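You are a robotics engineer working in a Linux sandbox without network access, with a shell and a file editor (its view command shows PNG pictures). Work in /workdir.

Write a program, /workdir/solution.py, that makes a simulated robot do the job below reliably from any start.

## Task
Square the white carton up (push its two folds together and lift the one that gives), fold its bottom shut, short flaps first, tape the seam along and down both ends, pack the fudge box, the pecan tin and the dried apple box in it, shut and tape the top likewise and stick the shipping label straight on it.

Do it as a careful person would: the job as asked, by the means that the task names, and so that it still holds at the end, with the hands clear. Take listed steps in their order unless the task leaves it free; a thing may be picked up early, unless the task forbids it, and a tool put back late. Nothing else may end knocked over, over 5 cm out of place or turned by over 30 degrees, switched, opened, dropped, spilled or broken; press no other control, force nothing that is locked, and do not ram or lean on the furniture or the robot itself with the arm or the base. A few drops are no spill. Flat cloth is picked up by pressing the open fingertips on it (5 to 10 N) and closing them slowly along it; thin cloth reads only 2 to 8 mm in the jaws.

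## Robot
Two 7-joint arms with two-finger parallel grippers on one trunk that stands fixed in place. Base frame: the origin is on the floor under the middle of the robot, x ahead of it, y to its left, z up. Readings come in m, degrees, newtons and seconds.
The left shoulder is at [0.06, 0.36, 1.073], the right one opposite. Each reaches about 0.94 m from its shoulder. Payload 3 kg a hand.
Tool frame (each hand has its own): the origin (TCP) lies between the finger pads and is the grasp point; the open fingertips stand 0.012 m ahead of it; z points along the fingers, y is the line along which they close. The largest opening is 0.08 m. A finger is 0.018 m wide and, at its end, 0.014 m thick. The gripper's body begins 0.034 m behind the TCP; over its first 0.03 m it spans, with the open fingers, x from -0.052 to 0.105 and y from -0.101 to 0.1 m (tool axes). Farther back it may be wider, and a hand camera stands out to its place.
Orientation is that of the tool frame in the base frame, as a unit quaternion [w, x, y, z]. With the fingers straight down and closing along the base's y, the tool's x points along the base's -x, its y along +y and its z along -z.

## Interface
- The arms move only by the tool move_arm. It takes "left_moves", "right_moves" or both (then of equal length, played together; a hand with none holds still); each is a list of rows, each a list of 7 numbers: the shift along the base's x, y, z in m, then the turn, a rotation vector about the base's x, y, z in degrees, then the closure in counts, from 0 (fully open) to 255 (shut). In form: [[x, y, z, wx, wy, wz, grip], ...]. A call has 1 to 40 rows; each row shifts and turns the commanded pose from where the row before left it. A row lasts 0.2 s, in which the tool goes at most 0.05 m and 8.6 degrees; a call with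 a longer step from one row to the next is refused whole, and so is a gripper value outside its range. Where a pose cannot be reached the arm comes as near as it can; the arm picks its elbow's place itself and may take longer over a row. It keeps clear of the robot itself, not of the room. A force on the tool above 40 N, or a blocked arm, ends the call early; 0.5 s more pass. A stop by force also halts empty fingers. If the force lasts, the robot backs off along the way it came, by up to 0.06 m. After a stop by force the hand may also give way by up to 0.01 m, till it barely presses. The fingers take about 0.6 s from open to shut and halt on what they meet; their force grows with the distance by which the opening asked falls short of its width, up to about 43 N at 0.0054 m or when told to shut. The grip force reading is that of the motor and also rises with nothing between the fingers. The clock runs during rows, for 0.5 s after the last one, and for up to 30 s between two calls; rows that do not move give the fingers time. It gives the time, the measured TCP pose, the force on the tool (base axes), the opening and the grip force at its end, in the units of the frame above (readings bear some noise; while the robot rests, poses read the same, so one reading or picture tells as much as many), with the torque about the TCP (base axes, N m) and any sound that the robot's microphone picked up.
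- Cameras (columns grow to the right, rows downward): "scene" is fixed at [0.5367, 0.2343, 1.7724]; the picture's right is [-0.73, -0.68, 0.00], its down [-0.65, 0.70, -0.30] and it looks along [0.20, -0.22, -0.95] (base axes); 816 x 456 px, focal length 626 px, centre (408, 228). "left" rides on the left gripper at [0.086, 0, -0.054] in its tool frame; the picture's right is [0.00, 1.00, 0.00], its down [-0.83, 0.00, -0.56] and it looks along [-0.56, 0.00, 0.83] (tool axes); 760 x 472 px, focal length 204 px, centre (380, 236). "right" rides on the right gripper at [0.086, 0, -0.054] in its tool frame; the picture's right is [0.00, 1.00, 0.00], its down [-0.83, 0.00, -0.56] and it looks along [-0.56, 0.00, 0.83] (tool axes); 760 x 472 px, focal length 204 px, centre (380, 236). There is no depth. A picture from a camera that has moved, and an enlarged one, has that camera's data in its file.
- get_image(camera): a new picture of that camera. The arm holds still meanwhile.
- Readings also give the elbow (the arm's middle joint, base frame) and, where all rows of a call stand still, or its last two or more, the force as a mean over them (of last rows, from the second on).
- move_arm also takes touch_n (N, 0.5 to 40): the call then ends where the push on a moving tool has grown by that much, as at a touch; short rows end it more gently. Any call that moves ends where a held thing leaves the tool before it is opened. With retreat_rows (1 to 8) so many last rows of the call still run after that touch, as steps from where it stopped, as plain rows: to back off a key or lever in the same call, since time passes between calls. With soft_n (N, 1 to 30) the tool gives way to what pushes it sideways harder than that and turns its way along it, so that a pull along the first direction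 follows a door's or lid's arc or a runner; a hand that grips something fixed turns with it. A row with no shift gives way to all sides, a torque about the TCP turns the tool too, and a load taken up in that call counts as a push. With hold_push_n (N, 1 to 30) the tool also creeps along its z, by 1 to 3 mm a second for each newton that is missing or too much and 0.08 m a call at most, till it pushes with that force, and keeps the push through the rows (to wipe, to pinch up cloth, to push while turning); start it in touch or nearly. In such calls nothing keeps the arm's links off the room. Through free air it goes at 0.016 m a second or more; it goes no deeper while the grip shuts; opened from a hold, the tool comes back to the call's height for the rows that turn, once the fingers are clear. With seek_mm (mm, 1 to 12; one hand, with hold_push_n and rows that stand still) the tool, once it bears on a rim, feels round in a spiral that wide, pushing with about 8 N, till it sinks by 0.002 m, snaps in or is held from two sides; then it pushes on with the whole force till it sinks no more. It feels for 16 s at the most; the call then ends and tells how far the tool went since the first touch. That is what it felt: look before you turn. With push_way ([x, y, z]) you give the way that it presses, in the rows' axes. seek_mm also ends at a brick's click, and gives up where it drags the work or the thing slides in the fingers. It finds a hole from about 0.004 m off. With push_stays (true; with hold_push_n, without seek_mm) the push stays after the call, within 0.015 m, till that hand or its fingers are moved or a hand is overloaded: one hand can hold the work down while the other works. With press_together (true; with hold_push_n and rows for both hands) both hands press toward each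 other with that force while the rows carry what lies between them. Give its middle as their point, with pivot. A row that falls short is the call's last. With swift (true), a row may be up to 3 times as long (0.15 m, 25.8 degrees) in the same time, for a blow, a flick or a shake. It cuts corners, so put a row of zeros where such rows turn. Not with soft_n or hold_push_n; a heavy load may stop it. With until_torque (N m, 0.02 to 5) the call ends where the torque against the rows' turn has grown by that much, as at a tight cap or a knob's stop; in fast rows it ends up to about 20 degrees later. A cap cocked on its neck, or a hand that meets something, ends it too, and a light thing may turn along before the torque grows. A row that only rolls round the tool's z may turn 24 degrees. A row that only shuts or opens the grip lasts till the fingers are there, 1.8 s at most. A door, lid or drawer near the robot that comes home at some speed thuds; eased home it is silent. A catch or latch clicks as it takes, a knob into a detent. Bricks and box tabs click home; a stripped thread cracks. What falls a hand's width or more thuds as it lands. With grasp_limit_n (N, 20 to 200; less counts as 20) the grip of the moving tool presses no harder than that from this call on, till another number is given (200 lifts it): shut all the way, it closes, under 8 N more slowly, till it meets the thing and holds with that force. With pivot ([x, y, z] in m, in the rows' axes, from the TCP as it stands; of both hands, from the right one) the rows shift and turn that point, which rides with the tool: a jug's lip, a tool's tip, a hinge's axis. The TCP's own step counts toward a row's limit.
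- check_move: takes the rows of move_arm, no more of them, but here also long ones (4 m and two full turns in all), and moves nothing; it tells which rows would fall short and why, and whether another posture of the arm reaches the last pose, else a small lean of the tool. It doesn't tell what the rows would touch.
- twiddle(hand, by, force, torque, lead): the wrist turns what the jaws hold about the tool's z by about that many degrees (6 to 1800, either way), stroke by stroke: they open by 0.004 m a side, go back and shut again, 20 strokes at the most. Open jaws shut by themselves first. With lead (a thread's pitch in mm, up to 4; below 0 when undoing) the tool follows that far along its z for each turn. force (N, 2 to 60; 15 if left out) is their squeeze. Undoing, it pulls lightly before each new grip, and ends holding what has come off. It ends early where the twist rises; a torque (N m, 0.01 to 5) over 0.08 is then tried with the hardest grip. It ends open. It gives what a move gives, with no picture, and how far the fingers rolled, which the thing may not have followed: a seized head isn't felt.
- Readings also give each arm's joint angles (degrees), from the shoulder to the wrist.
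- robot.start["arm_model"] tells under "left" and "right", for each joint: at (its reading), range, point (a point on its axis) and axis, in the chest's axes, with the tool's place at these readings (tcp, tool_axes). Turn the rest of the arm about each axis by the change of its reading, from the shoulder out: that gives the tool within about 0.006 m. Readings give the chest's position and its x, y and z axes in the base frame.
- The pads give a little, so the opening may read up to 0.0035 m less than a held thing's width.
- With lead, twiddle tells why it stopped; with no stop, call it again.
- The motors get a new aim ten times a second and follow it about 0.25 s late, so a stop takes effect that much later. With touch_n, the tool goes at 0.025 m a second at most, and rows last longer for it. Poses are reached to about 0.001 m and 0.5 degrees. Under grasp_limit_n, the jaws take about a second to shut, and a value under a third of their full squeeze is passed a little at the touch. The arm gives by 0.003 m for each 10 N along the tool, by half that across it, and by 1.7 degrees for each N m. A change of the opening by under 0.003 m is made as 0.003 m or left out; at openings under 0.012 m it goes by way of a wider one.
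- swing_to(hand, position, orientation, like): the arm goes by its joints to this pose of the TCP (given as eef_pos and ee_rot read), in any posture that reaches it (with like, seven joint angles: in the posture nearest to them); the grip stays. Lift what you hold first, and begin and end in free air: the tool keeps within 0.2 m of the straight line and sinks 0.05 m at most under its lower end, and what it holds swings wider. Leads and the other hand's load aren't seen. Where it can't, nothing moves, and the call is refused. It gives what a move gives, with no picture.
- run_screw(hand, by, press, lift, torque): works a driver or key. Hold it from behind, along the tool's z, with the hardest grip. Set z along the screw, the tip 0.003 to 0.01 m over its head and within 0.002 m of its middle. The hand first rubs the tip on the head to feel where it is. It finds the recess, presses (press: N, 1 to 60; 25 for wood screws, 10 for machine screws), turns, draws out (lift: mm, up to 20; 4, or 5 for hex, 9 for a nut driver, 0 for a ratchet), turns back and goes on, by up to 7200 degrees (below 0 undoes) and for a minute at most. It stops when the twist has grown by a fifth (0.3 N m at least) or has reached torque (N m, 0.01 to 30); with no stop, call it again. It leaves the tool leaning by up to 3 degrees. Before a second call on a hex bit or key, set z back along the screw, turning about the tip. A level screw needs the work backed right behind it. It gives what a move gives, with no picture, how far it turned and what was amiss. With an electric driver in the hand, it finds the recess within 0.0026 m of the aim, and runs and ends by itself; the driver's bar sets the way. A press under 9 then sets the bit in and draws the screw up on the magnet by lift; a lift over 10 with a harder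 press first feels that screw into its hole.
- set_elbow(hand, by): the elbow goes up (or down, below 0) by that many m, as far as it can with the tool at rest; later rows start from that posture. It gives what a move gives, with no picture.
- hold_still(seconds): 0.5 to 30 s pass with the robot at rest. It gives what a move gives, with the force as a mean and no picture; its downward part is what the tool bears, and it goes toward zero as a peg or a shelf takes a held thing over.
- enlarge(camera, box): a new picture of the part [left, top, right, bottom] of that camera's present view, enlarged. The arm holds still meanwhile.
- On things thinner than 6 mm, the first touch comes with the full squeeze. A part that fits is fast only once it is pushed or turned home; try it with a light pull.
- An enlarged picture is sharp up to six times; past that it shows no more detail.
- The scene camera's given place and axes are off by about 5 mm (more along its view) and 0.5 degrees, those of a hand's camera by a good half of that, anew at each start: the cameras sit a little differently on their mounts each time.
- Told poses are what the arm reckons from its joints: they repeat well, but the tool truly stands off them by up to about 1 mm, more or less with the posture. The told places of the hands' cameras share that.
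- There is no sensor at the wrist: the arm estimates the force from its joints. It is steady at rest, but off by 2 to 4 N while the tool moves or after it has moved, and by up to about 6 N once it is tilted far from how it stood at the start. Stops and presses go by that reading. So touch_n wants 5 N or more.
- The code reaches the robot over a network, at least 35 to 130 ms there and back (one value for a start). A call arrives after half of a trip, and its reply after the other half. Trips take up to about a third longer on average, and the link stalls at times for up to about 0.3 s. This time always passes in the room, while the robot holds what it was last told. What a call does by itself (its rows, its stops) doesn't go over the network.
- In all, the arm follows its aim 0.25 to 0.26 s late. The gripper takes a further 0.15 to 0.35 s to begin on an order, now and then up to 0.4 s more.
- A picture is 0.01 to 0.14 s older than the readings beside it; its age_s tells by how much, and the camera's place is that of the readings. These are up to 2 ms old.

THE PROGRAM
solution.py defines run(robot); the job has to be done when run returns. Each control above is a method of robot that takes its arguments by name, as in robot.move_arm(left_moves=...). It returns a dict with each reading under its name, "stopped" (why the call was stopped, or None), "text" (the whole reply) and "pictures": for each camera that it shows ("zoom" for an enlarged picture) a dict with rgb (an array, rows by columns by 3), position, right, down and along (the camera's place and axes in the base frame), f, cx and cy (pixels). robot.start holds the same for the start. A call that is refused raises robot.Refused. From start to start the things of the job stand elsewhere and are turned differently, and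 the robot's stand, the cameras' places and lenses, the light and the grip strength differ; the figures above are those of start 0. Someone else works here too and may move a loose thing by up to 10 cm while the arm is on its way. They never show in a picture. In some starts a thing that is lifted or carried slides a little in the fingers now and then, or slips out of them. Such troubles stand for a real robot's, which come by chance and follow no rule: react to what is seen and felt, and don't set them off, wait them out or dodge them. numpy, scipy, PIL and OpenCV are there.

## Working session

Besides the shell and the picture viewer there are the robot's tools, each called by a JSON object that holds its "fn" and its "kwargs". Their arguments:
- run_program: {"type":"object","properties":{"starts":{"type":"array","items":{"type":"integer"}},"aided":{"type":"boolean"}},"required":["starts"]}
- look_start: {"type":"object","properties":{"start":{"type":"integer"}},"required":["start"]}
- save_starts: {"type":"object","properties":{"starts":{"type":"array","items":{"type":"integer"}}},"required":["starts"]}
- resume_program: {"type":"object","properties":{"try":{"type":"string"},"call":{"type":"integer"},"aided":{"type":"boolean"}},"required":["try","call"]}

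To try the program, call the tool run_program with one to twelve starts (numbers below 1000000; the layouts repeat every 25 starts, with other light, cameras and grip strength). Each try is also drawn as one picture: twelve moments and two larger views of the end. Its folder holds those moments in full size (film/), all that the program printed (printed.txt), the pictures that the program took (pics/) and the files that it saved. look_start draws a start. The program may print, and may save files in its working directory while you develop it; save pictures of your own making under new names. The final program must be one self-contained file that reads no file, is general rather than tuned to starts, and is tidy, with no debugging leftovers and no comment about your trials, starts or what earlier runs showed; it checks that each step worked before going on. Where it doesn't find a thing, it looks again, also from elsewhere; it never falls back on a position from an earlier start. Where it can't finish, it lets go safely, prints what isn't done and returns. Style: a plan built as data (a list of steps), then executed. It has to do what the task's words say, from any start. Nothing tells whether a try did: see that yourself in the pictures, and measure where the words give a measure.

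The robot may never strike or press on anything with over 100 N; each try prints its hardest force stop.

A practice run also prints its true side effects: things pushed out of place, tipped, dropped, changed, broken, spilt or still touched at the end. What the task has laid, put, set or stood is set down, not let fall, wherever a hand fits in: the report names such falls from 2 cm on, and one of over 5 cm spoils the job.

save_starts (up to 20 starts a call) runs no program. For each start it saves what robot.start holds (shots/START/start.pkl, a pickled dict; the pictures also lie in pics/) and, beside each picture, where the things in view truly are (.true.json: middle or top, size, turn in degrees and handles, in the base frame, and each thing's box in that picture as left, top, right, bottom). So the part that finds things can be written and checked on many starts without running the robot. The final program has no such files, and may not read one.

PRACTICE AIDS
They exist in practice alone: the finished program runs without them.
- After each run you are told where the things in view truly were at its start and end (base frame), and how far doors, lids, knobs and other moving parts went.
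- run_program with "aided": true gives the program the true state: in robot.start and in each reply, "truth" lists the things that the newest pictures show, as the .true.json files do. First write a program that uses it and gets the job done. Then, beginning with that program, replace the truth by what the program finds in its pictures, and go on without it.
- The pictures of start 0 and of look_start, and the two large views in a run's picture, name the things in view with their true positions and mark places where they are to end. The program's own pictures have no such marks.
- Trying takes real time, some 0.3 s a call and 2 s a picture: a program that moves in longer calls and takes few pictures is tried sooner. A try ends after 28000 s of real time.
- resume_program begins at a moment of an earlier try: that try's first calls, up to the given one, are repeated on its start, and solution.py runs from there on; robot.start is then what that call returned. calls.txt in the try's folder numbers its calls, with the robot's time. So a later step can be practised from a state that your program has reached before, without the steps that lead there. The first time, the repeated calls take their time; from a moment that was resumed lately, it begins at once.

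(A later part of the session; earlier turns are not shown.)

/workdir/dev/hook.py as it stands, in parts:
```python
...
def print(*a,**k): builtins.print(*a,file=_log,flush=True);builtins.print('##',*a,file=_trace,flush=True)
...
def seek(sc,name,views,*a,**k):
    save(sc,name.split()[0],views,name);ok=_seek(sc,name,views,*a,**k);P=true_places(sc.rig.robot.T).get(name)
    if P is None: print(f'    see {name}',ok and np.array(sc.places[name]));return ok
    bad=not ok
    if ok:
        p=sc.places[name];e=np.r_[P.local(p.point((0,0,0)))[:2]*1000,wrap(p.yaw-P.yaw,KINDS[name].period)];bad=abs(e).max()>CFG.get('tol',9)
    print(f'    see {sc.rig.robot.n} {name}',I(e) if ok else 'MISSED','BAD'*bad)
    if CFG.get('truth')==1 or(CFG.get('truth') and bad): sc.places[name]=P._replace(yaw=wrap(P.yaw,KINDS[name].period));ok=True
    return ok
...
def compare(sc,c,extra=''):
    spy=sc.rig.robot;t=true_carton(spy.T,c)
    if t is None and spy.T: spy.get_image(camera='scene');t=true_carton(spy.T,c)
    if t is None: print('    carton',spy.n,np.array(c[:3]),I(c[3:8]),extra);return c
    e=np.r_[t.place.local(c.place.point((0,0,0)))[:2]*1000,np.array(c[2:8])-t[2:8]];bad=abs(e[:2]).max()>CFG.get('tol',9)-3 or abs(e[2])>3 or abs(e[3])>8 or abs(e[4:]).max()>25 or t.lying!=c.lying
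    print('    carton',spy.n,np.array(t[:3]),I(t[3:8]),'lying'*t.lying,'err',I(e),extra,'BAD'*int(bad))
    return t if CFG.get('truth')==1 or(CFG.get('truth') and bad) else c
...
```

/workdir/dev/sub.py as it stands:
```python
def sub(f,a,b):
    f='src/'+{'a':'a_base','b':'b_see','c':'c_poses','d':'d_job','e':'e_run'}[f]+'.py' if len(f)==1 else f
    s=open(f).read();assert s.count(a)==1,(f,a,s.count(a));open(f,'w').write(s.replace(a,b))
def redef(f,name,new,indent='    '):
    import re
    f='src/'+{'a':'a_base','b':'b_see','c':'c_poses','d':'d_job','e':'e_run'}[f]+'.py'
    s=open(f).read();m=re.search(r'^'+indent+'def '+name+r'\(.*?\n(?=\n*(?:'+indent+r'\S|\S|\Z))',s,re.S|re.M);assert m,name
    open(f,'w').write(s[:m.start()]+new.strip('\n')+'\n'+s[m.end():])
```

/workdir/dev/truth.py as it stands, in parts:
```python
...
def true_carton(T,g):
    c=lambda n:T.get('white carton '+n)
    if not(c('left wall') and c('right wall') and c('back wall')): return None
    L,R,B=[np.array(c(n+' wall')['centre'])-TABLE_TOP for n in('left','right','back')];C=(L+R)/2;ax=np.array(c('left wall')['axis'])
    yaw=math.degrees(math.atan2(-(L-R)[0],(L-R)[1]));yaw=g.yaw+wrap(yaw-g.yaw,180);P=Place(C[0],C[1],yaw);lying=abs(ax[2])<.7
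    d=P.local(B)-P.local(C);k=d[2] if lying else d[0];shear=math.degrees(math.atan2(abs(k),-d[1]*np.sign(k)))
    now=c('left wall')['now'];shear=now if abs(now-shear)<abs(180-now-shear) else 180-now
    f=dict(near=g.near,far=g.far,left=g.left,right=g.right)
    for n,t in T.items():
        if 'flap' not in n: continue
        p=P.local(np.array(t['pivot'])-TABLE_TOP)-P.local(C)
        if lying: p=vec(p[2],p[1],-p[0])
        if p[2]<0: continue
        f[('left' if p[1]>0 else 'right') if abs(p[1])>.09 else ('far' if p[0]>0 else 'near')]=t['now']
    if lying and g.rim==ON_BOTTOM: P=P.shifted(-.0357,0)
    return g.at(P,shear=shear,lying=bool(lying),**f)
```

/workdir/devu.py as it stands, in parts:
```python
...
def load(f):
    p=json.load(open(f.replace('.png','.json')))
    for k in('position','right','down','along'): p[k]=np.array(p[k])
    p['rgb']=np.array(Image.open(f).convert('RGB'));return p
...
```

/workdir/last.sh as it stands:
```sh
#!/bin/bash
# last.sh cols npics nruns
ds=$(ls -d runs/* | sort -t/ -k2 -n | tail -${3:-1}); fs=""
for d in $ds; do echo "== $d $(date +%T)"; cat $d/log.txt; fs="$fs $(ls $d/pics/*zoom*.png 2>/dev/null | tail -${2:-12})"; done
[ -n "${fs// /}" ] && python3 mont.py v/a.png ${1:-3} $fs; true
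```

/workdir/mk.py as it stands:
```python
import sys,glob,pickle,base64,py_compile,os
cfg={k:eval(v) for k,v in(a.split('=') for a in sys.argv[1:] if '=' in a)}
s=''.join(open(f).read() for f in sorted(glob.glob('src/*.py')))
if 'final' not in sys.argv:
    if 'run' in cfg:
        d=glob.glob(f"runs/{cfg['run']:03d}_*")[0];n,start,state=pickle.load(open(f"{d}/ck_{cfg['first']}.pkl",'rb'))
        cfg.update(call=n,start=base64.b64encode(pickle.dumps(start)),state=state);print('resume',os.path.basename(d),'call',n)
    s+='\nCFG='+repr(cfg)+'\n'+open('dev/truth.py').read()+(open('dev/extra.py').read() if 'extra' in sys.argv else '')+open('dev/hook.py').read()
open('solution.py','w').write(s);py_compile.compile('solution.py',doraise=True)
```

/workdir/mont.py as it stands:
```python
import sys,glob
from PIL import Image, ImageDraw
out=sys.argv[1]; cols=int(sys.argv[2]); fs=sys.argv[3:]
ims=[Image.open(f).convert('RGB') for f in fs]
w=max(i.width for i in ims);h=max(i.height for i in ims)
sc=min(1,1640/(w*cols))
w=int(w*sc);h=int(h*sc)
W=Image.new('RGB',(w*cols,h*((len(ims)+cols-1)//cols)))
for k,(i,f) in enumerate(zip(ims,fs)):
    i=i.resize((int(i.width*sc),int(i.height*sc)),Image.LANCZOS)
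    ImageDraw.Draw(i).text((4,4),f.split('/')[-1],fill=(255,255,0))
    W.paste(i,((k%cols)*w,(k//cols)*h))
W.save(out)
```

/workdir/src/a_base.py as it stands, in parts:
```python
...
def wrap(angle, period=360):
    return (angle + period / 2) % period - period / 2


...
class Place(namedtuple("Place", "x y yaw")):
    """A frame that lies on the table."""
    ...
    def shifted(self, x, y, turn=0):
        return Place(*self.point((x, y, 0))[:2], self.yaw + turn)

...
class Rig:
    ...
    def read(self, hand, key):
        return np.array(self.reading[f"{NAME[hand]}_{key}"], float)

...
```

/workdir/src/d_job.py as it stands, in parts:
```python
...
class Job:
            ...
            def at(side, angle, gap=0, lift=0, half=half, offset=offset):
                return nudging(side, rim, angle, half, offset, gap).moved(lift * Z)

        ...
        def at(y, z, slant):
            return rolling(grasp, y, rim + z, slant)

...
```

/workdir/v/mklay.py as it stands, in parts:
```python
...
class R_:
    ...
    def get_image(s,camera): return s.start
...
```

View /workdir/v/a.png

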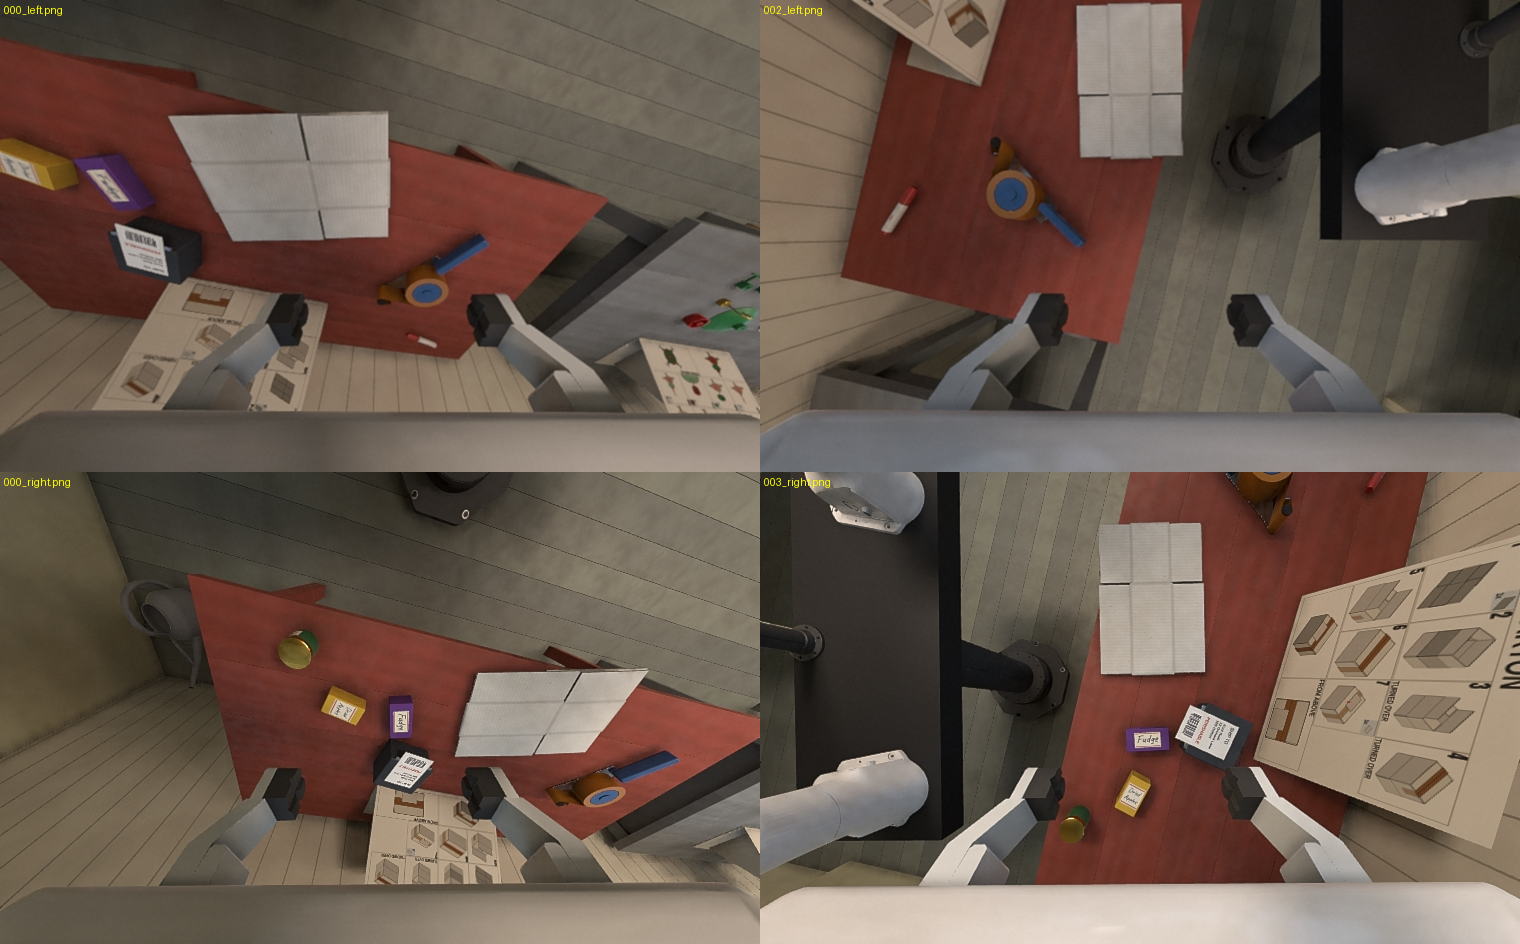

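```bash
cd /workdir && python3 - <<'E'
import json,numpy as np
for s in (37,1,4,0,5,6):
  for c in('scene','left','right'):
    J=json.load(open(f'shots/{s}/pics/000_{c}.true.json'));cam=json.load(open(f'shots/{s}/pics/000_{c}.json'))
    print(s,c,[ (t['name'].replace('white carton','')[-14:],t['box'][2]-t['box'][0],t['box'][3]-t['box'][1]) for t in J['things'] if 'flap' not in t['name']],sum('flap' in t['name'] for t in J['things']))
print({k:v for k,v in J.items() if k!='things'})
E
```

```text
Traceback (most recent call last):
  File "<stdin>", line 5, in <module>
KeyError: 'box'
```

```bash
cd /workdir && python3 - <<'E'
import json,numpy as np
for s in (37,4,5):
  for c in('scene','left','right'):
    J=json.load(open(f'shots/{s}/pics/000_{c}.true.json'))
    print(s,c,[ t['name'].replace('white carton','')[-14:] for t in J['things'] if 'flap' not in t['name']],sum('flap' in t['name'] for t in J['things']))
print(str({k:v for k,v in J.items() if k!='things'})[:900])
E
```

```text
37 scene ['fudge box', ' inside', 'pecan tin', 'ried apple box', 'shipping label', ' left wall', ' back wall'] 6
37 left ['fudge box', ' inside', 'pecan tin', 'ried apple box', 'shipping label', ' left wall', ' back wall'] 6
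37 right ['fudge box', ' inside', 'pecan tin', 'ried apple box', 'shipping label', ' left wall', ' back wall'] 6
4 scene ['fudge box', ' inside', 'pecan tin', 'ried apple box', 'shipping label', ' left wall', ' back wall', 'label feeder', ' right wall', 'blue tape gun'] 6
4 left ['fudge box', ' inside', 'pecan tin', 'ried apple box', 'shipping label', ' left wall', ' back wall', 'label feeder', ' right wall', 'blue tape gun'] 6
4 right ['fudge box', ' inside', 'pecan tin', 'ried apple box', 'shipping label', ' left wall', ' back wall', 'label feeder', ' right wall', 'blue tape gun'] 6
5 scene ['fudge box', ' inside', 'pecan tin', 'ried apple box', 'shipping label', 'label feeder', ' right wall', ' back wall', ' left wall'] 6
5 left ['fudge box', ' inside', 'pecan tin', 'ried apple box', 'shipping label', 'label feeder', ' right wall', ' back wall', ' left wall'] 6
5 right ['fudge box', ' inside', 'pecan tin', 'ried apple box', 'shipping label', 'label feeder', ' right wall', ' back wall', ' left wall'] 6
{'time_s': 0.0}
```

```bash
cd /workdir && python3 - <<'E'
exec(open('dev/sub.py').read())
sub('dev/truth.py',"    if not(c('left wall') and c('right wall') and c('back wall')): return None\n","""    if not(c('left wall') and c('right wall') and c('back wall')):
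        if g.shear in(2,178) and c('inside'):
            P=Place(*c('inside')['top'][:2],c('inside')['yaw']+90).shifted(.044,-.075)
            return g.at(P._replace(yaw=wrap(P.yaw,180)),shear=2 if abs(wrap(P.yaw))<90 else 178)
        return None
""")
sub('dev/hook.py',"'BAD'*bad)","'BAD'*int(bad))")
sub('dev/hook.py',"    if t is None and spy.T: spy.get_image(camera='scene');t=true_carton(spy.T,c)\n","")
E
python3 mk.py truth=2 && echo ok
```

```text
ok
```

{"fn": "run_program", "kwargs": {"starts": [37,1], "aided": true}}

```text
start 37: the program ran to its end; ended at 298 s after 162 calls; force stops 0; side effects: gift gun is still touched; picture: runs/053_start37/film.png
truly, at the start (base frame, m): fudge box middle [0.677, -0.237, 0.758], turned 3.0 degrees; white carton inside top [0.643, 0.178, 0.818], turned -89.0 degrees; pecan tin middle [0.507, -0.434, 0.771], turned -43.0 degrees; dried apple box middle [0.642, -0.367, 0.76], turned -29.0 degrees; shipping label middle [0.803, -0.216, 0.815], turned -115.0 degrees; white carton left bottom flap middle [0.602, 0.213, 0.748], turned to 0.0 degrees (shut 90.0, open 0.0); white carton left wall middle [0.687, 0.214, 0.748], turned to 2.0 degrees (shut 90.0, open 0.0); white carton front bottom flap middle [0.599, 0.177, 0.742], turned to 0.0 degrees (shut 90.0, open 0.0); white carton left top flap middle [0.772, 0.216, 0.748], turned to 0.0 degrees (shut 90.0, open 0.0); white carton front top flap middle [0.776, 0.18, 0.742], turned to 0.0 degrees (shut 90.0, open 0.0); white carton back bottom flap middle [0.601, 0.027, 0.751], turned to 0.0 degrees (shut 90.0, open 0.0); white carton back wall middle [0.69, 0.029, 0.751], turned to 178.0 degrees (shut 90.0, open 0.0); white carton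 back top flap middle [0.779, 0.031, 0.751], turned to 0.0 degrees (shut 90.0, open 0.0)
truly, at the end (base frame, m): white carton middle [0.756, 0.119, 0.866], turned 88.0 degrees; fudge box middle [0.677, -0.237, 0.758], turned 3.0 degrees; white carton inside top [0.679, 0.121, 0.911], turned 88.0 degrees; shipping label middle [0.803, -0.216, 0.815], turned -115.0 degrees; blue tape gun middle [0.69, 0.405, 1.17], turned -86.0 degrees; white carton left bottom flap middle [0.679, 0.051, 0.913], turned to 90.0 degrees (shut 90.0, open 0.0); white carton left wall middle [0.676, 0.013, 0.866], turned to 87.4 degrees (shut 90.0, open 0.0); white carton back bottom flap middle [0.641, 0.129, 0.917], turned to 90.3 degrees (shut 90.0, open 0.0); white carton front bottom flap middle [0.718, 0.12, 0.917], turned to 90.3 degrees (shut 90.0, open 0.0); white carton back wall middle [0.603, 0.13, 0.866], turned to 92.6 degrees (shut 90.0, open 0.0); white carton left top flap middle [0.676, 0.013, 0.782], turned to -0.0 degrees (shut 90.0, open 0.0); white carton right bottom flap middle [0.68, 0.198, 0.913], turned to 90.0 degrees (shut 90.0, open 0.0); white carton back top flap middle [0.603, 0.13, 0.778], turned to 0.8 degrees (shut 90.0, open 0.0); label feeder middle [0.826, -0.227, 0.777], turned -115.0 degrees; white carton front top flap middle [0.756, 0.119, 0.778], turned to 0.5 degrees (shut 90.0, open 0.0); white carton right wall middle [0.683, 0.236, 0.866], turned to 87.4 degrees (shut 90.0, open 0.0)
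truly, parts that move: white carton left bottom flap turns from 90 (shut) to 0 (open) degrees: 0 at the start, 0 to 102.4 on the way, 90 at the end; white carton left wall turns from 90 (shut) to 0 (open) degrees: 2 at the start, 2 to 87.7 on the way, 87.4 at the end; white carton front bottom flap turns from 90 (shut) to 0 (open) degrees: 0 at the start, -5.9 to 90.3 on the way, 90.3 at the end; white carton left top flap turns from 90 (shut) to 0 (open) degrees: 0 at the start, 0 to 0 on the way, -0 at the end; white carton front top flap turns from 90 (shut) to 0 (open) degrees: 0 at the start, 0 to 2.3 on the way, 0.5 at the end; white carton back bottom flap turns from 90 (shut) to 0 (open) degrees: 0 at the start, -1.1 to 90.3 on the way, 90.3 at the end; white carton back wall turns from 90 (shut) to 0 (open) degrees: 178 at the start, 92.3 to 178 on the way, 92.6 at the end; white carton back top flap turns from 90 (shut) to 0 (open) degrees: 0 at the start, -0.2 to 4 on the way, 0.8 at the end

start 1: the program ran to its end; ended at 660 s after 357 calls; force stops 0; side effects: gift carton back top is still touched; gift carton front top is still touched; gift gun is still touched; picture: runs/053_start1/film.png
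truly, at the start (base frame, m): fudge box middle [0.624, -0.191, 0.758], turned -143.0 degrees; white carton inside top [0.709, 0.248, 0.818], turned -92.0 degrees; pecan tin middle [0.819, -0.345, 0.771], turned 78.0 degrees; dried apple box middle [0.624, -0.34, 0.76], turned -170.0 degrees; shipping label middle [0.768, -0.2, 0.815], turned -109.0 degrees; label feeder middle [0.792, -0.209, 0.777], turned -109.0 degrees; white carton left bottom flap middle [0.67, 0.284, 0.748], turned to 0.0 degrees (shut 90.0, open 0.0); white carton front bottom flap middle [0.665, 0.249, 0.742], turned to 0.0 degrees (shut 90.0, open 0.0); white carton left wall middle [0.755, 0.282, 0.748], turned to 2.0 degrees (shut 90.0, open 0.0); white carton back bottom flap middle [0.66, 0.1, 0.751], turned to 0.0 degrees (shut 90.0, open 0.0); white carton right bottom flap middle [0.663, 0.064, 0.744], turned to -0.0 degrees (shut 90.0, open 0.0); white carton left top flap middle [0.84, 0.279, 0.748], turned to 0.0 degrees (shut 90.0, open 0.0); white carton right wall middle [0.748, 0.061, 0.744], turned to 2.0 degrees (shut 90.0, open 0.0); white carton back wall middle [0.749, 0.097, 0.751], turned to 178.0 degrees (shut 90.0, open 0.0); white carton front top flap middle [0.842, 0.244, 0.742], turned to 0.0 degrees (shut 90.0, open 0.0)
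truly, at the end (base frame, m): white carton middle [0.736, 0.124, 0.792], turned -93.0 degrees; shipping label middle [0.768, -0.2, 0.815], turned -109.0 degrees; white carton right top flap middle [0.654, 0.052, 0.839], turned to 89.6 degrees (shut 90.0, open 0.0); white carton right wall middle [0.653, 0.014, 0.792], turned to 87.4 degrees (shut 90.0, open 0.0); blue tape gun middle [0.636, 0.542, 1.068], turned 0.0 degrees; white carton back top flap middle [0.621, 0.124, 0.845], turned to 87.5 degrees (shut 90.0, open 0.0); white carton front top flap middle [0.698, 0.126, 0.844], turned to 88.0 degrees (shut 90.0, open 0.0); white carton back wall middle [0.583, 0.127, 0.792], turned to 92.6 degrees (shut 90.0, open 0.0); white carton left top flap middle [0.665, 0.199, 0.839], turned to 89.6 degrees (shut 90.0, open 0.0); white carton left wall middle [0.666, 0.237, 0.792], turned to 87.4 degrees (shut 90.0, open 0.0); label feeder middle [0.792, -0.209, 0.777], turned -109.0 degrees; leaflet middle [1.098, 0.077, 0.873], turned -100.0 degrees
truly, parts that move: white carton left bottom flap turns from 90 (shut) to 0 (open) degrees: 0 at the start, 0 to 107.1 on the way, 89.7 at the end; white carton front bottom flap turns from 90 (shut) to 0 (open) degrees: 0 at the start, -4 to 90.3 on the way, 90 at the end; white carton left wall turns from 90 (shut) to 0 (open) degrees: 2 at the start, 2 to 88.1 on the way, 87.4 at the end; white carton back bottom flap turns from 90 (shut) to 0 (open) degrees: 0 at the start, -1.4 to 90.3 on the way, 90 at the end; white carton right bottom flap turns from 90 (shut) to 0 (open) degrees: -0 at the start, -0 to 106.1 on the way, 89.7 at the end; white carton left top flap turns from 90 (shut) to 0 (open) degrees: 0 at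 the start, -127 to 100.9 on the way, 89.6 at the end; white carton right wall turns from 90 (shut) to 0 (open) degrees: 2 at the start, 2 to 87.5 on the way, 87.4 at the end; white carton back wall turns from 90 (shut) to 0 (open) degrees: 178 at the start, 91.9 to 178 on the way, 92.6 at the end
```

```bash
cd /workdir && ./last.sh 4 6 2
```

```text
== runs/053_start1 22:51:45
0 find the things @0 0s
    carton 3 [ 0.75   0.172 -2.   ] [2 0 0 0 0] lying err [-0 3 0 0 0 0 0 0]  
    see tape gun [  0.918   0.469 -19.75 ]
    see 3 fudge box [2 -0 -1] 
    see 3 dried apple box [4 -4 2] 
    see 3 pecan tin [-5 -2 0] 
    see 3 label feeder [20 -3 177] BAD
1 make room @5 3s
2 square the carton up @6 3s
    see 8 tape gun [5 0 1] 
    carton 30 [ 0.756  0.125 -4.34 ] [84 -2 0 44 -0] lying err [-2 0 -0 1 5 -3 14 -2] [0.9  0.01 0.02] 
3 stand it bottom up @31 58s
    carton 40 [0.67  0.132 0.   ] [82 -4 -0 44 -0]  err [0 -0 0 -1 -0 0 4 4] [0.61 0.   0.  ] 
4 fold the bottom's short flaps @41 74s
    carton 48 [0.673 0.136 2.824] [87 -1 -0 90 106]  err [-3 1 -2 1 -3 0 -32 -1] [0.46 0.01 0.  ] BAD
    carton 53 [0.674 0.135 2.568] [87 -1 -0 92 92]  err [-1 -1 2 0 -3 0 -2 -2] [0.51 0.01 0.  ] 
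5 fold the bottom's long flaps @54 98s
   ! 65 119s mo fold_long_flaps:1157 |l p[688 231 199] w4.7 F[9 3 25] q[-54 56 57 110 58 54 -31] |r p[659 39 197] w3.9 F[-8 -6 8] q[2 48 20 91 83 73 116] 
    carton 71 [0.673 0.136 4.359] [87 40 33 88 88]  err [0 1 0 -2 -0 0 2 2] [0.75 0.02 0.  ] 
6 tape one half of the bottom @72 125s
    carton 76 [0.667 0.135 3.576] [87 90 90 90 90]  err [2 3 1 -1 -0 -0 0 0] [0.69 0.01 0.  ] 
    see 78 tape gun [5 1 1] 
    carton 119 [0.666 0.135 3.576] [87 90 90 90 90]  err [1 0 0 -1 -0 1 0 2] [0.76 0.01 0.01] 
7 turn the carton round @120 216s
    carton 131 [0.669 0.136 2.055] [87 90 90 90 90]  err [0 -0 -0 -0 0 1 0 3] [0.82 0.   0.01] 
8 tape the other half of the bottom @132 239s
    carton 135 [0.669 0.136 2.055] [87 90 90 90 90]  err [0 2 -0 0 -0 -0 0 0] [0.71 0.01 0.  ] 
    see 137 tape gun [4 1 1] 
    carton 179 [0.669 0.136 2.055] [87 90 90 90 90]  err [0 -0 -1 -1 -0 -0 0 -2] [0.76 0.01 0.01] 
9 lay the carton on its side @180 324s
    carton 188 [0.671 0.133 1.534] [93 0 0 0 -0] lying err [-2 2 0 1 0 3 -2 -3] [0.86 0.   0.01] 
10 stand it on its bottom @189 340s
    carton 198 [0.671 0.127 0.256] [93 1 0 0 -0]  err [1 -0 0 -1 -2 1 4 10] [0.81 0.   0.  ] 
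11 spread the top flaps @199 356s
    carton 206 [ 0.67   0.128 -0.5  ] [92 -1 1 -67 -70] [0.85 0.   0.  ]
    carton 215 [0.67  0.128 0.   ] [92 -38 -16 -67 -71] [0.77 0.   0.  ]
12 pack the fudge box @216 385s
    see 218 fudge box [2 -1 -0] 
    carton 229 [ 0.667  0.127 -0.771] [93 -32 -16 -64 -64]  err [-2 1 -0 0 -6 -1 -3 -2] [0.62 0.   0.02] 
13 pack the pecan tin @230 417s
    see 232 pecan tin [2 2 0] 
    carton 242 [ 0.667  0.127 -0.771] [93 -32 -16 -64 -64]  err [-2 1 0 -0 -6 -1 -3 -3] [0.61 0.   0.02] 
14 pack the dried apple box @243 440s
    see 245 dried apple box [-1 2 0] 
    carton 257 [ 0.666  0.127 -0.5  ] [92 -38 -16 -67 -70] [0.65 0.   0.  ]
15 fold the top's short flaps @258 472s
    carton 264 [ 0.666  0.128 -0.75 ] [92 -38 -16 58 105] [0.55 0.   0.  ]
    carton 269 [ 0.667  0.127 -0.767] [93 -30 -16 92 92]  err [-1 -1 0 0 -4 0 -2 -2] [0.38 0.   0.  ] 
16 fold the top's long flaps @270 496s
    carton 287 [ 0.664  0.127 -0.5  ] [92 42 34 90 97] [0.85 0.01 0.  ]
17 tape one half of the top @288 528s
   ! 291 538s mo hold_shut:1206<tape_half:1245 |r p[663 40 123] w19.5 F[-9 -5 26] q[1 47 32 98 61 33 58] 
    carton 292 [ 0.657  0.127 -3.5  ] [92 90 90 90 92] [0.82 0.01 0.  ]
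   ! 293 542s mo travel:840<approach:977 |l p[823 498 143] w80.1 F[0 -1 -1] q[12 49 -29 86 64 35 109] |r p[663 40 122] w19.5 F[-9 -5 26] q[1 47 32 98 62 32 57] 
    see 294 tape gun [5 -1 0] 
   ! 295 545s mo take:996<tape_half:1250 |l p[824 498 33] w60.1 F[2 -0 -1] q[8 61 -23 80 72 30 102] |r p[663 40 122] w19.5 F[-10 -5 26] q[1 47 32 98 62 32 57] 
   ! 296 546s mo take:997<tape_half:1250 |l p[823 498 32] w22.1 F[2 0 -2] q[8 61 -23 80 72 30 102] |r p[663 40 122] w19.5 F[-9 -5 25] q[1 47 32 98 62 32 57] 
   ! 297 547s mo take:999<tape_half:1250 |l p[823 498 52] w22.1 F[1 0 -6] q[8 58 -24 82 71 30 102] |r p[663 40 122] w19.5 F[-9 -4 25] q[1 47 32 98 62 32 57] 
   ! 298 550s mo travel:840<tape_half:1252 |l p[575 525 332] w22.1 F[1 -0 -7] q[88 31 -111 136 64 43 116] |r p[663 40 122] w19.5 F[-9 -4 26] q[1 47 32 98 62 32 57] 
   ! 299 557s sw roll_tape:1228<tape_half:1254 |l p[669 434 404] w22.1 F[2 -0 -6] q[-80 -14 65 128 105 42 -69] |r p[663 40 122] w19.5 F[-9 -4 26] q[1 47 32 98 62 32 58] 
   ! 300 559s mo roll_tape:1229<tape_half:1254 |l p[656 219 315] w22.1 F[2 -0 -7] q[-81 -28 92 131 140 32 -80] |r p[663 40 122] w19.5 F[-9 -4 26] q[1 47 32 98 62 32 58] 
   ! 301 560s mo feel:1214<roll_tape:1231 |l p[656 220 310] w22.1 F[2 0 -6] q[-82 -28 93 131 140 33 -80] |r p[663 40 122] w19.5 F[-9 -5 26] q[1 47 32 98 62 32 58] 
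   ! 302 561s mo feel:1214<roll_tape:1231 |l p[656 219 308] w22.1 F[3 0 -7] q[-82 -28 93 131 141 33 -80] |r p[663 40 122] w19.5 F[-9 -4 26] q[1 47 32 98 62 32 58] 
   ! 303 561s mo feel:1214<roll_tape:1231 |l p[657 220 306] w22.1 F[2 -0 -6] q[-82 -28 94 131 141 33 -80] |r p[663 40 122] w19.5 F[-9 -4 26] q[1 47 32 98 62 32 58] 
   ! 304 562s mo feel:1214<roll_tape:1231 |l p[657 220 304] w22.1 F[2 0 -7] q[-83 -29 94 131 141 34 -80] |r p[663 40 122] w19.5 F[-8 -4 25] q[1 47 32 98 62 32 58] 
   ! 305 563s mo feel:1214<roll_tape:1231 |l p[656 220 303] w22.1 F[3 0 -7] q[-83 -29 94 131 141 34 -80] |r p[663 40 122] w19.5 F[-9 -4 25] q[1 47 32 98 62 32 58] 
   ! 306 564s mo feel:1214<roll_tape:1231 |l p[657 219 301] w21.8 F[3 -0 -4] q[-83 -29 95 131 142 34 -80] |r p[663 40 122] w19.5 F[-9 -4 24] q[1 47 32 98 62 32 57] 
   ! 307 564s mo feel:1214<roll_tape:1231 |l p[656 219 300] w21.8 F[2 -0 -2] q[-83 -29 95 132 142 34 -81] |r p[663 40 122] w19.5 F[-9 -4 23] q[1 47 32 98 62 32 57] 
   ! 308 565s mo feel:1214<roll_tape:1231 |l p[656 220 299] w21.8 F[1 0 2] q[-84 -29 95 132 142 35 -80] |r p[663 40 121] w19.5 F[-8 -4 22] q[1 47 32 98 62 32 57] 
   ! 309 571s mo roll_tape:1232<tape_half:1254 |l p[666 369 273] w21.8 F[1 -1 -1] q[-111 -24 101 135 131 57 -77] |r p[663 40 121] w19.5 F[-8 -4 22] q[1 47 32 98 62 32 57] 
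   ! 310 577s mo roll_tape:1234<tape_half:1254 |l p[670 430 217] w22.1 F[2 -0 -7] q[-136 -34 116 133 133 78 -70] |r p[663 40 121] w19.5 F[-9 -5 23] q[1 47 32 98 62 32 57] 
   ! 311 578s mo feel:1214<roll_tape:1236 |l p[669 428 217] w22.1 F[2 1 -7] q[-135 -34 116 133 133 78 -70] |r p[663 40 121] w19.5 F[-9 -4 24] q[1 47 32 98 62 32 57] 
   ! 312 578s mo feel:1214<roll_tape:1236 |l p[669 426 217] w22.1 F[2 1 -8] q[-135 -34 116 133 133 78 -70] |r p[663 40 121] w19.5 F[-9 -4 23] q[1 47 32 98 62 32 57] 
   ! 313 579s mo feel:1214<roll_tape:1236 |l p[669 425 217] w22.1 F[3 1 -8] q[-135 -34 116 134 133 78 -70] |r p[663 40 121] w19.5 F[-9 -4 23] q[1 47 32 98 62 32 57] 
   ! 314 580s mo feel:1214<roll_tape:1236 |l p[669 423 217] w22.1 F[2 1 -7] q[-134 -34 116 134 133 78 -70] |r p[663 40 121] w19.5 F[-9 -4 23] q[1 47 32 98 62 32 57] 
   ! 315 581s mo feel:1214<roll_tape:1236 |l p[669 422 217] w22.1 F[2 1 -8] q[-134 -33 116 134 133 78 -70] |r p[663 40 121] w19.5 F[-9 -4 24] q[1 47 32 98 62 32 57] 
   ! 316 581s mo feel:1214<roll_tape:1236 |l p[669 420 217] w22.1 F[3 2 -7] q[-134 -33 116 134 134 78 -70] |r p[663 40 121] w19.5 F[-9 -4 23] q[1 47 32 98 62 32 57] 
   ! 317 582s mo feel:1214<roll_tape:1236 |l p[668 419 217] w22.1 F[3 1 -7] q[-134 -33 116 134 134 77 -70] |r p[663 40 121] w19.5 F[-9 -4 23] q[1 47 32 98 62 32 57] 
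   ! 318 583s mo feel:1214<roll_tape:1236 |l p[668 418 217] w22.1 F[3 3 -7] q[-134 -33 116 134 134 77 -70] |r p[663 40 121] w19.5 F[-9 -4 23] q[1 47 32 98 62 32 57] 
   ! 319 585s mo roll_tape:1237<tape_half:1254 |l p[668 418 177] w22.1 F[1 4 -6] q[-137 -39 120 133 138 81 -72] |r p[663 40 121] w19.5 F[-9 -4 24] q[1 47 32 98 62 32 57] 
   ! 320 589s mo roll_tape:1238<tape_half:1254 |l p[662 319 258] w22.1 F[3 3 -8] q[-97 -32 99 134 139 40 -91] |r p[663 40 121] w19.5 F[-9 -4 23] q[1 47 32 98 62 32 57] 
   ! 321 590s mo roll_tape:1239<tape_half:1254 |l p[666 363 258] w22.1 F[2 -2 -7] q[-104 -31 99 134 134 45 -91] |r p[663 40 121] w19.5 F[-9 -4 24] q[1 47 32 98 62 32 57] 
   ! 322 592s mo roll_tape:1240<tape_half:1254 |l p[670 449 400] w22.1 F[2 -0 -7] q[-92 -23 74 128 106 45 -73] |r p[663 40 122] w19.0 F[-10 -4 25] q[1 47 32 98 61 33 58] 
    carton 333 [ 0.657  0.125 -3.5  ] [93 92 88 92 103] [0.88 0.01 0.  ]
18 turn the carton round again @334 616s
    carton 345 [ 0.659  0.126 -3.336] [93 86 88 90 90]  err [-1 -1 -0 0 5 1 2 13] [0.91 0.01 0.  ] 
19 tape the other half of the top @346 642s
    carton 349 [ 0.659  0.126 -3.336] [93 87 88 90 90]  err [0 2 0 0 3 2 0 3] [0.83 0.01 0.  ] 
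    see 351 tape gun [5 1 1] 
   TROUBLE 355 ding = self.robot.swing_to(hand=NAME[hand], position=(pose.p + TABLE_TOP).tolist(),
                   ~~~~~~~~~~~~~~~~~~~^^^^^^^^^^^^^^^^^^^^^^^^^^^^^^^^^^^^^^^^^^^^^^^^^^^^^^^^^
                                       orientation=orientation.tolist(), like=list(map(float, like)))
                                       ^^^^^^^^^^^^^^^^^^^^^^^^^^^^^^^^^^^^^^^^^^^^^^^^^^^^^^^^^^^^^^
  File "solution.py", line 1392, in call
    r=getattr(s.r,name)(**k);s.n+=1
           ~~~~~~~~~~~~^^
Refused: it found no way there; nothing moved

Could not tape the other half of the top: it found no way there; nothing moved.
Not done: tape the other half of the top; stick the label on.
end @356 660s
== runs/053_start37 22:51:45
0 find the things @0 0s
    carton 3 [0.688 0.104 1.   ] [2 0 0 0 0] lying err [-1 2 -0 0 0 0 0 0]  
    see tape gun [  0.948   0.389 -45.   ]
    see 3 fudge box [1 -0 0] 
    see 3 dried apple box [0 -2 1] 
    see 3 pecan tin [1 1 0] 
    see 3 label feeder [3 3 -178] BAD
1 make room @5 3s
2 square the carton up @6 3s
    carton 23 [ 0.71   0.113 -4.104] [80 -4 0 35 -0] lying err [1 3 1 2 6 -9 -15 7] [0.86 0.01 0.05] 
3 stand it bottom up @24 47s
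    carton 33 [ 0.677  0.119 -5.148] [78 -6 -0 35 -0]  err [-2 1 2 -2 7 0 2 7] [0.61 0.01 0.03] 
4 fold the bottom's short flaps @34 63s
    carton 40 [ 0.683  0.123 -0.512] [87 -1 -1 51 107]  err [-2 -1 1 -2 3 1 7 -2] [0.57 0.   0.  ] 
    carton 45 [0.683 0.122 0.   ] [87 -1 -1 91 91]  err [0 4 2 -1 3 1 -1 -1] [0.43 0.   0.01] 
5 fold the bottom's long flaps @46 83s
   ! 57 105s mo fold_long_flaps:1157 |l p[701 222 198] w4.7 F[13 4 24] q[-44 51 46 104 65 63 -33] |r p[663 34 201] w4.7 F[-8 -5 16] q[-9 51 35 93 74 64 117] 
    carton 63 [0.683 0.123 2.311] [88 37 34 88 88]  err [-1 2 0 -1 -6 -2 2 2] [0.75 0.02 0.03] 
6 tape one half of the bottom @64 112s
    carton 68 [0.681 0.123 1.79 ] [87 90 90 90 90]  err [-4 1 -0 0 -0 -0 0 0] [0.77 0.   0.  ] 
    see 70 tape gun [8 -6 -1] 
    carton 110 [0.681 0.123 1.79 ] [87 90 90 90 90]  err [-0 1 1 -1 -2 -6 0 -4] [0.8  0.01 0.02] 
7 turn the carton round @111 205s
    carton 122 [ 0.679  0.124 -1.798] [87 90 90 90 90]  err [-0 2 2 -1 -2 -2 0 -2] [0.85 0.01 0.02] 
8 tape the other half of the bottom @123 232s
    carton 126 [ 0.679  0.124 -1.798] [87 90 90 90 90]  err [-3 0 0 -1 -0 -0 0 0] [0.77 0.   0.  ] 
    see 128 tape gun [7 -2 1] 
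   TROUBLE 160 ding = self.robot.swing_to(hand=NAME[hand], position=(pose.p + TABLE_TOP).tolist(),
                   ~~~~~~~~~~~~~~~~~~~^^^^^^^^^^^^^^^^^^^^^^^^^^^^^^^^^^^^^^^^^^^^^^^^^^^^^^^^^
                                       orientation=orientation.tolist(), like=list(map(float, like)))
                                       ^^^^^^^^^^^^^^^^^^^^^^^^^^^^^^^^^^^^^^^^^^^^^^^^^^^^^^^^^^^^^^
  File "solution.py", line 1392, in call
    r=getattr(s.r,name)(**k);s.n+=1
           ~~~~~~~~~~~~^^
Refused: it found no way there; nothing moved

Could not tape the other half of the bottom: it found no way there; nothing moved.
Not done: tape the other half of the bottom; lay the carton on its side; stand it on its bottom; spread the top flaps; pack the fudge box; pack the pecan tin; pack the dried apple box; fold the top's short flaps; fold the top's long flaps; tape one half of the top; turn the carton round again; tape the other half of the top; stick the label on.
end @161 298s
```

```bash
cd /workdir && python3 mont.py v/a.png 4 $(ls runs/053_start1/pics/*zoom.png | tail -18)
```

```text
(no output)
```

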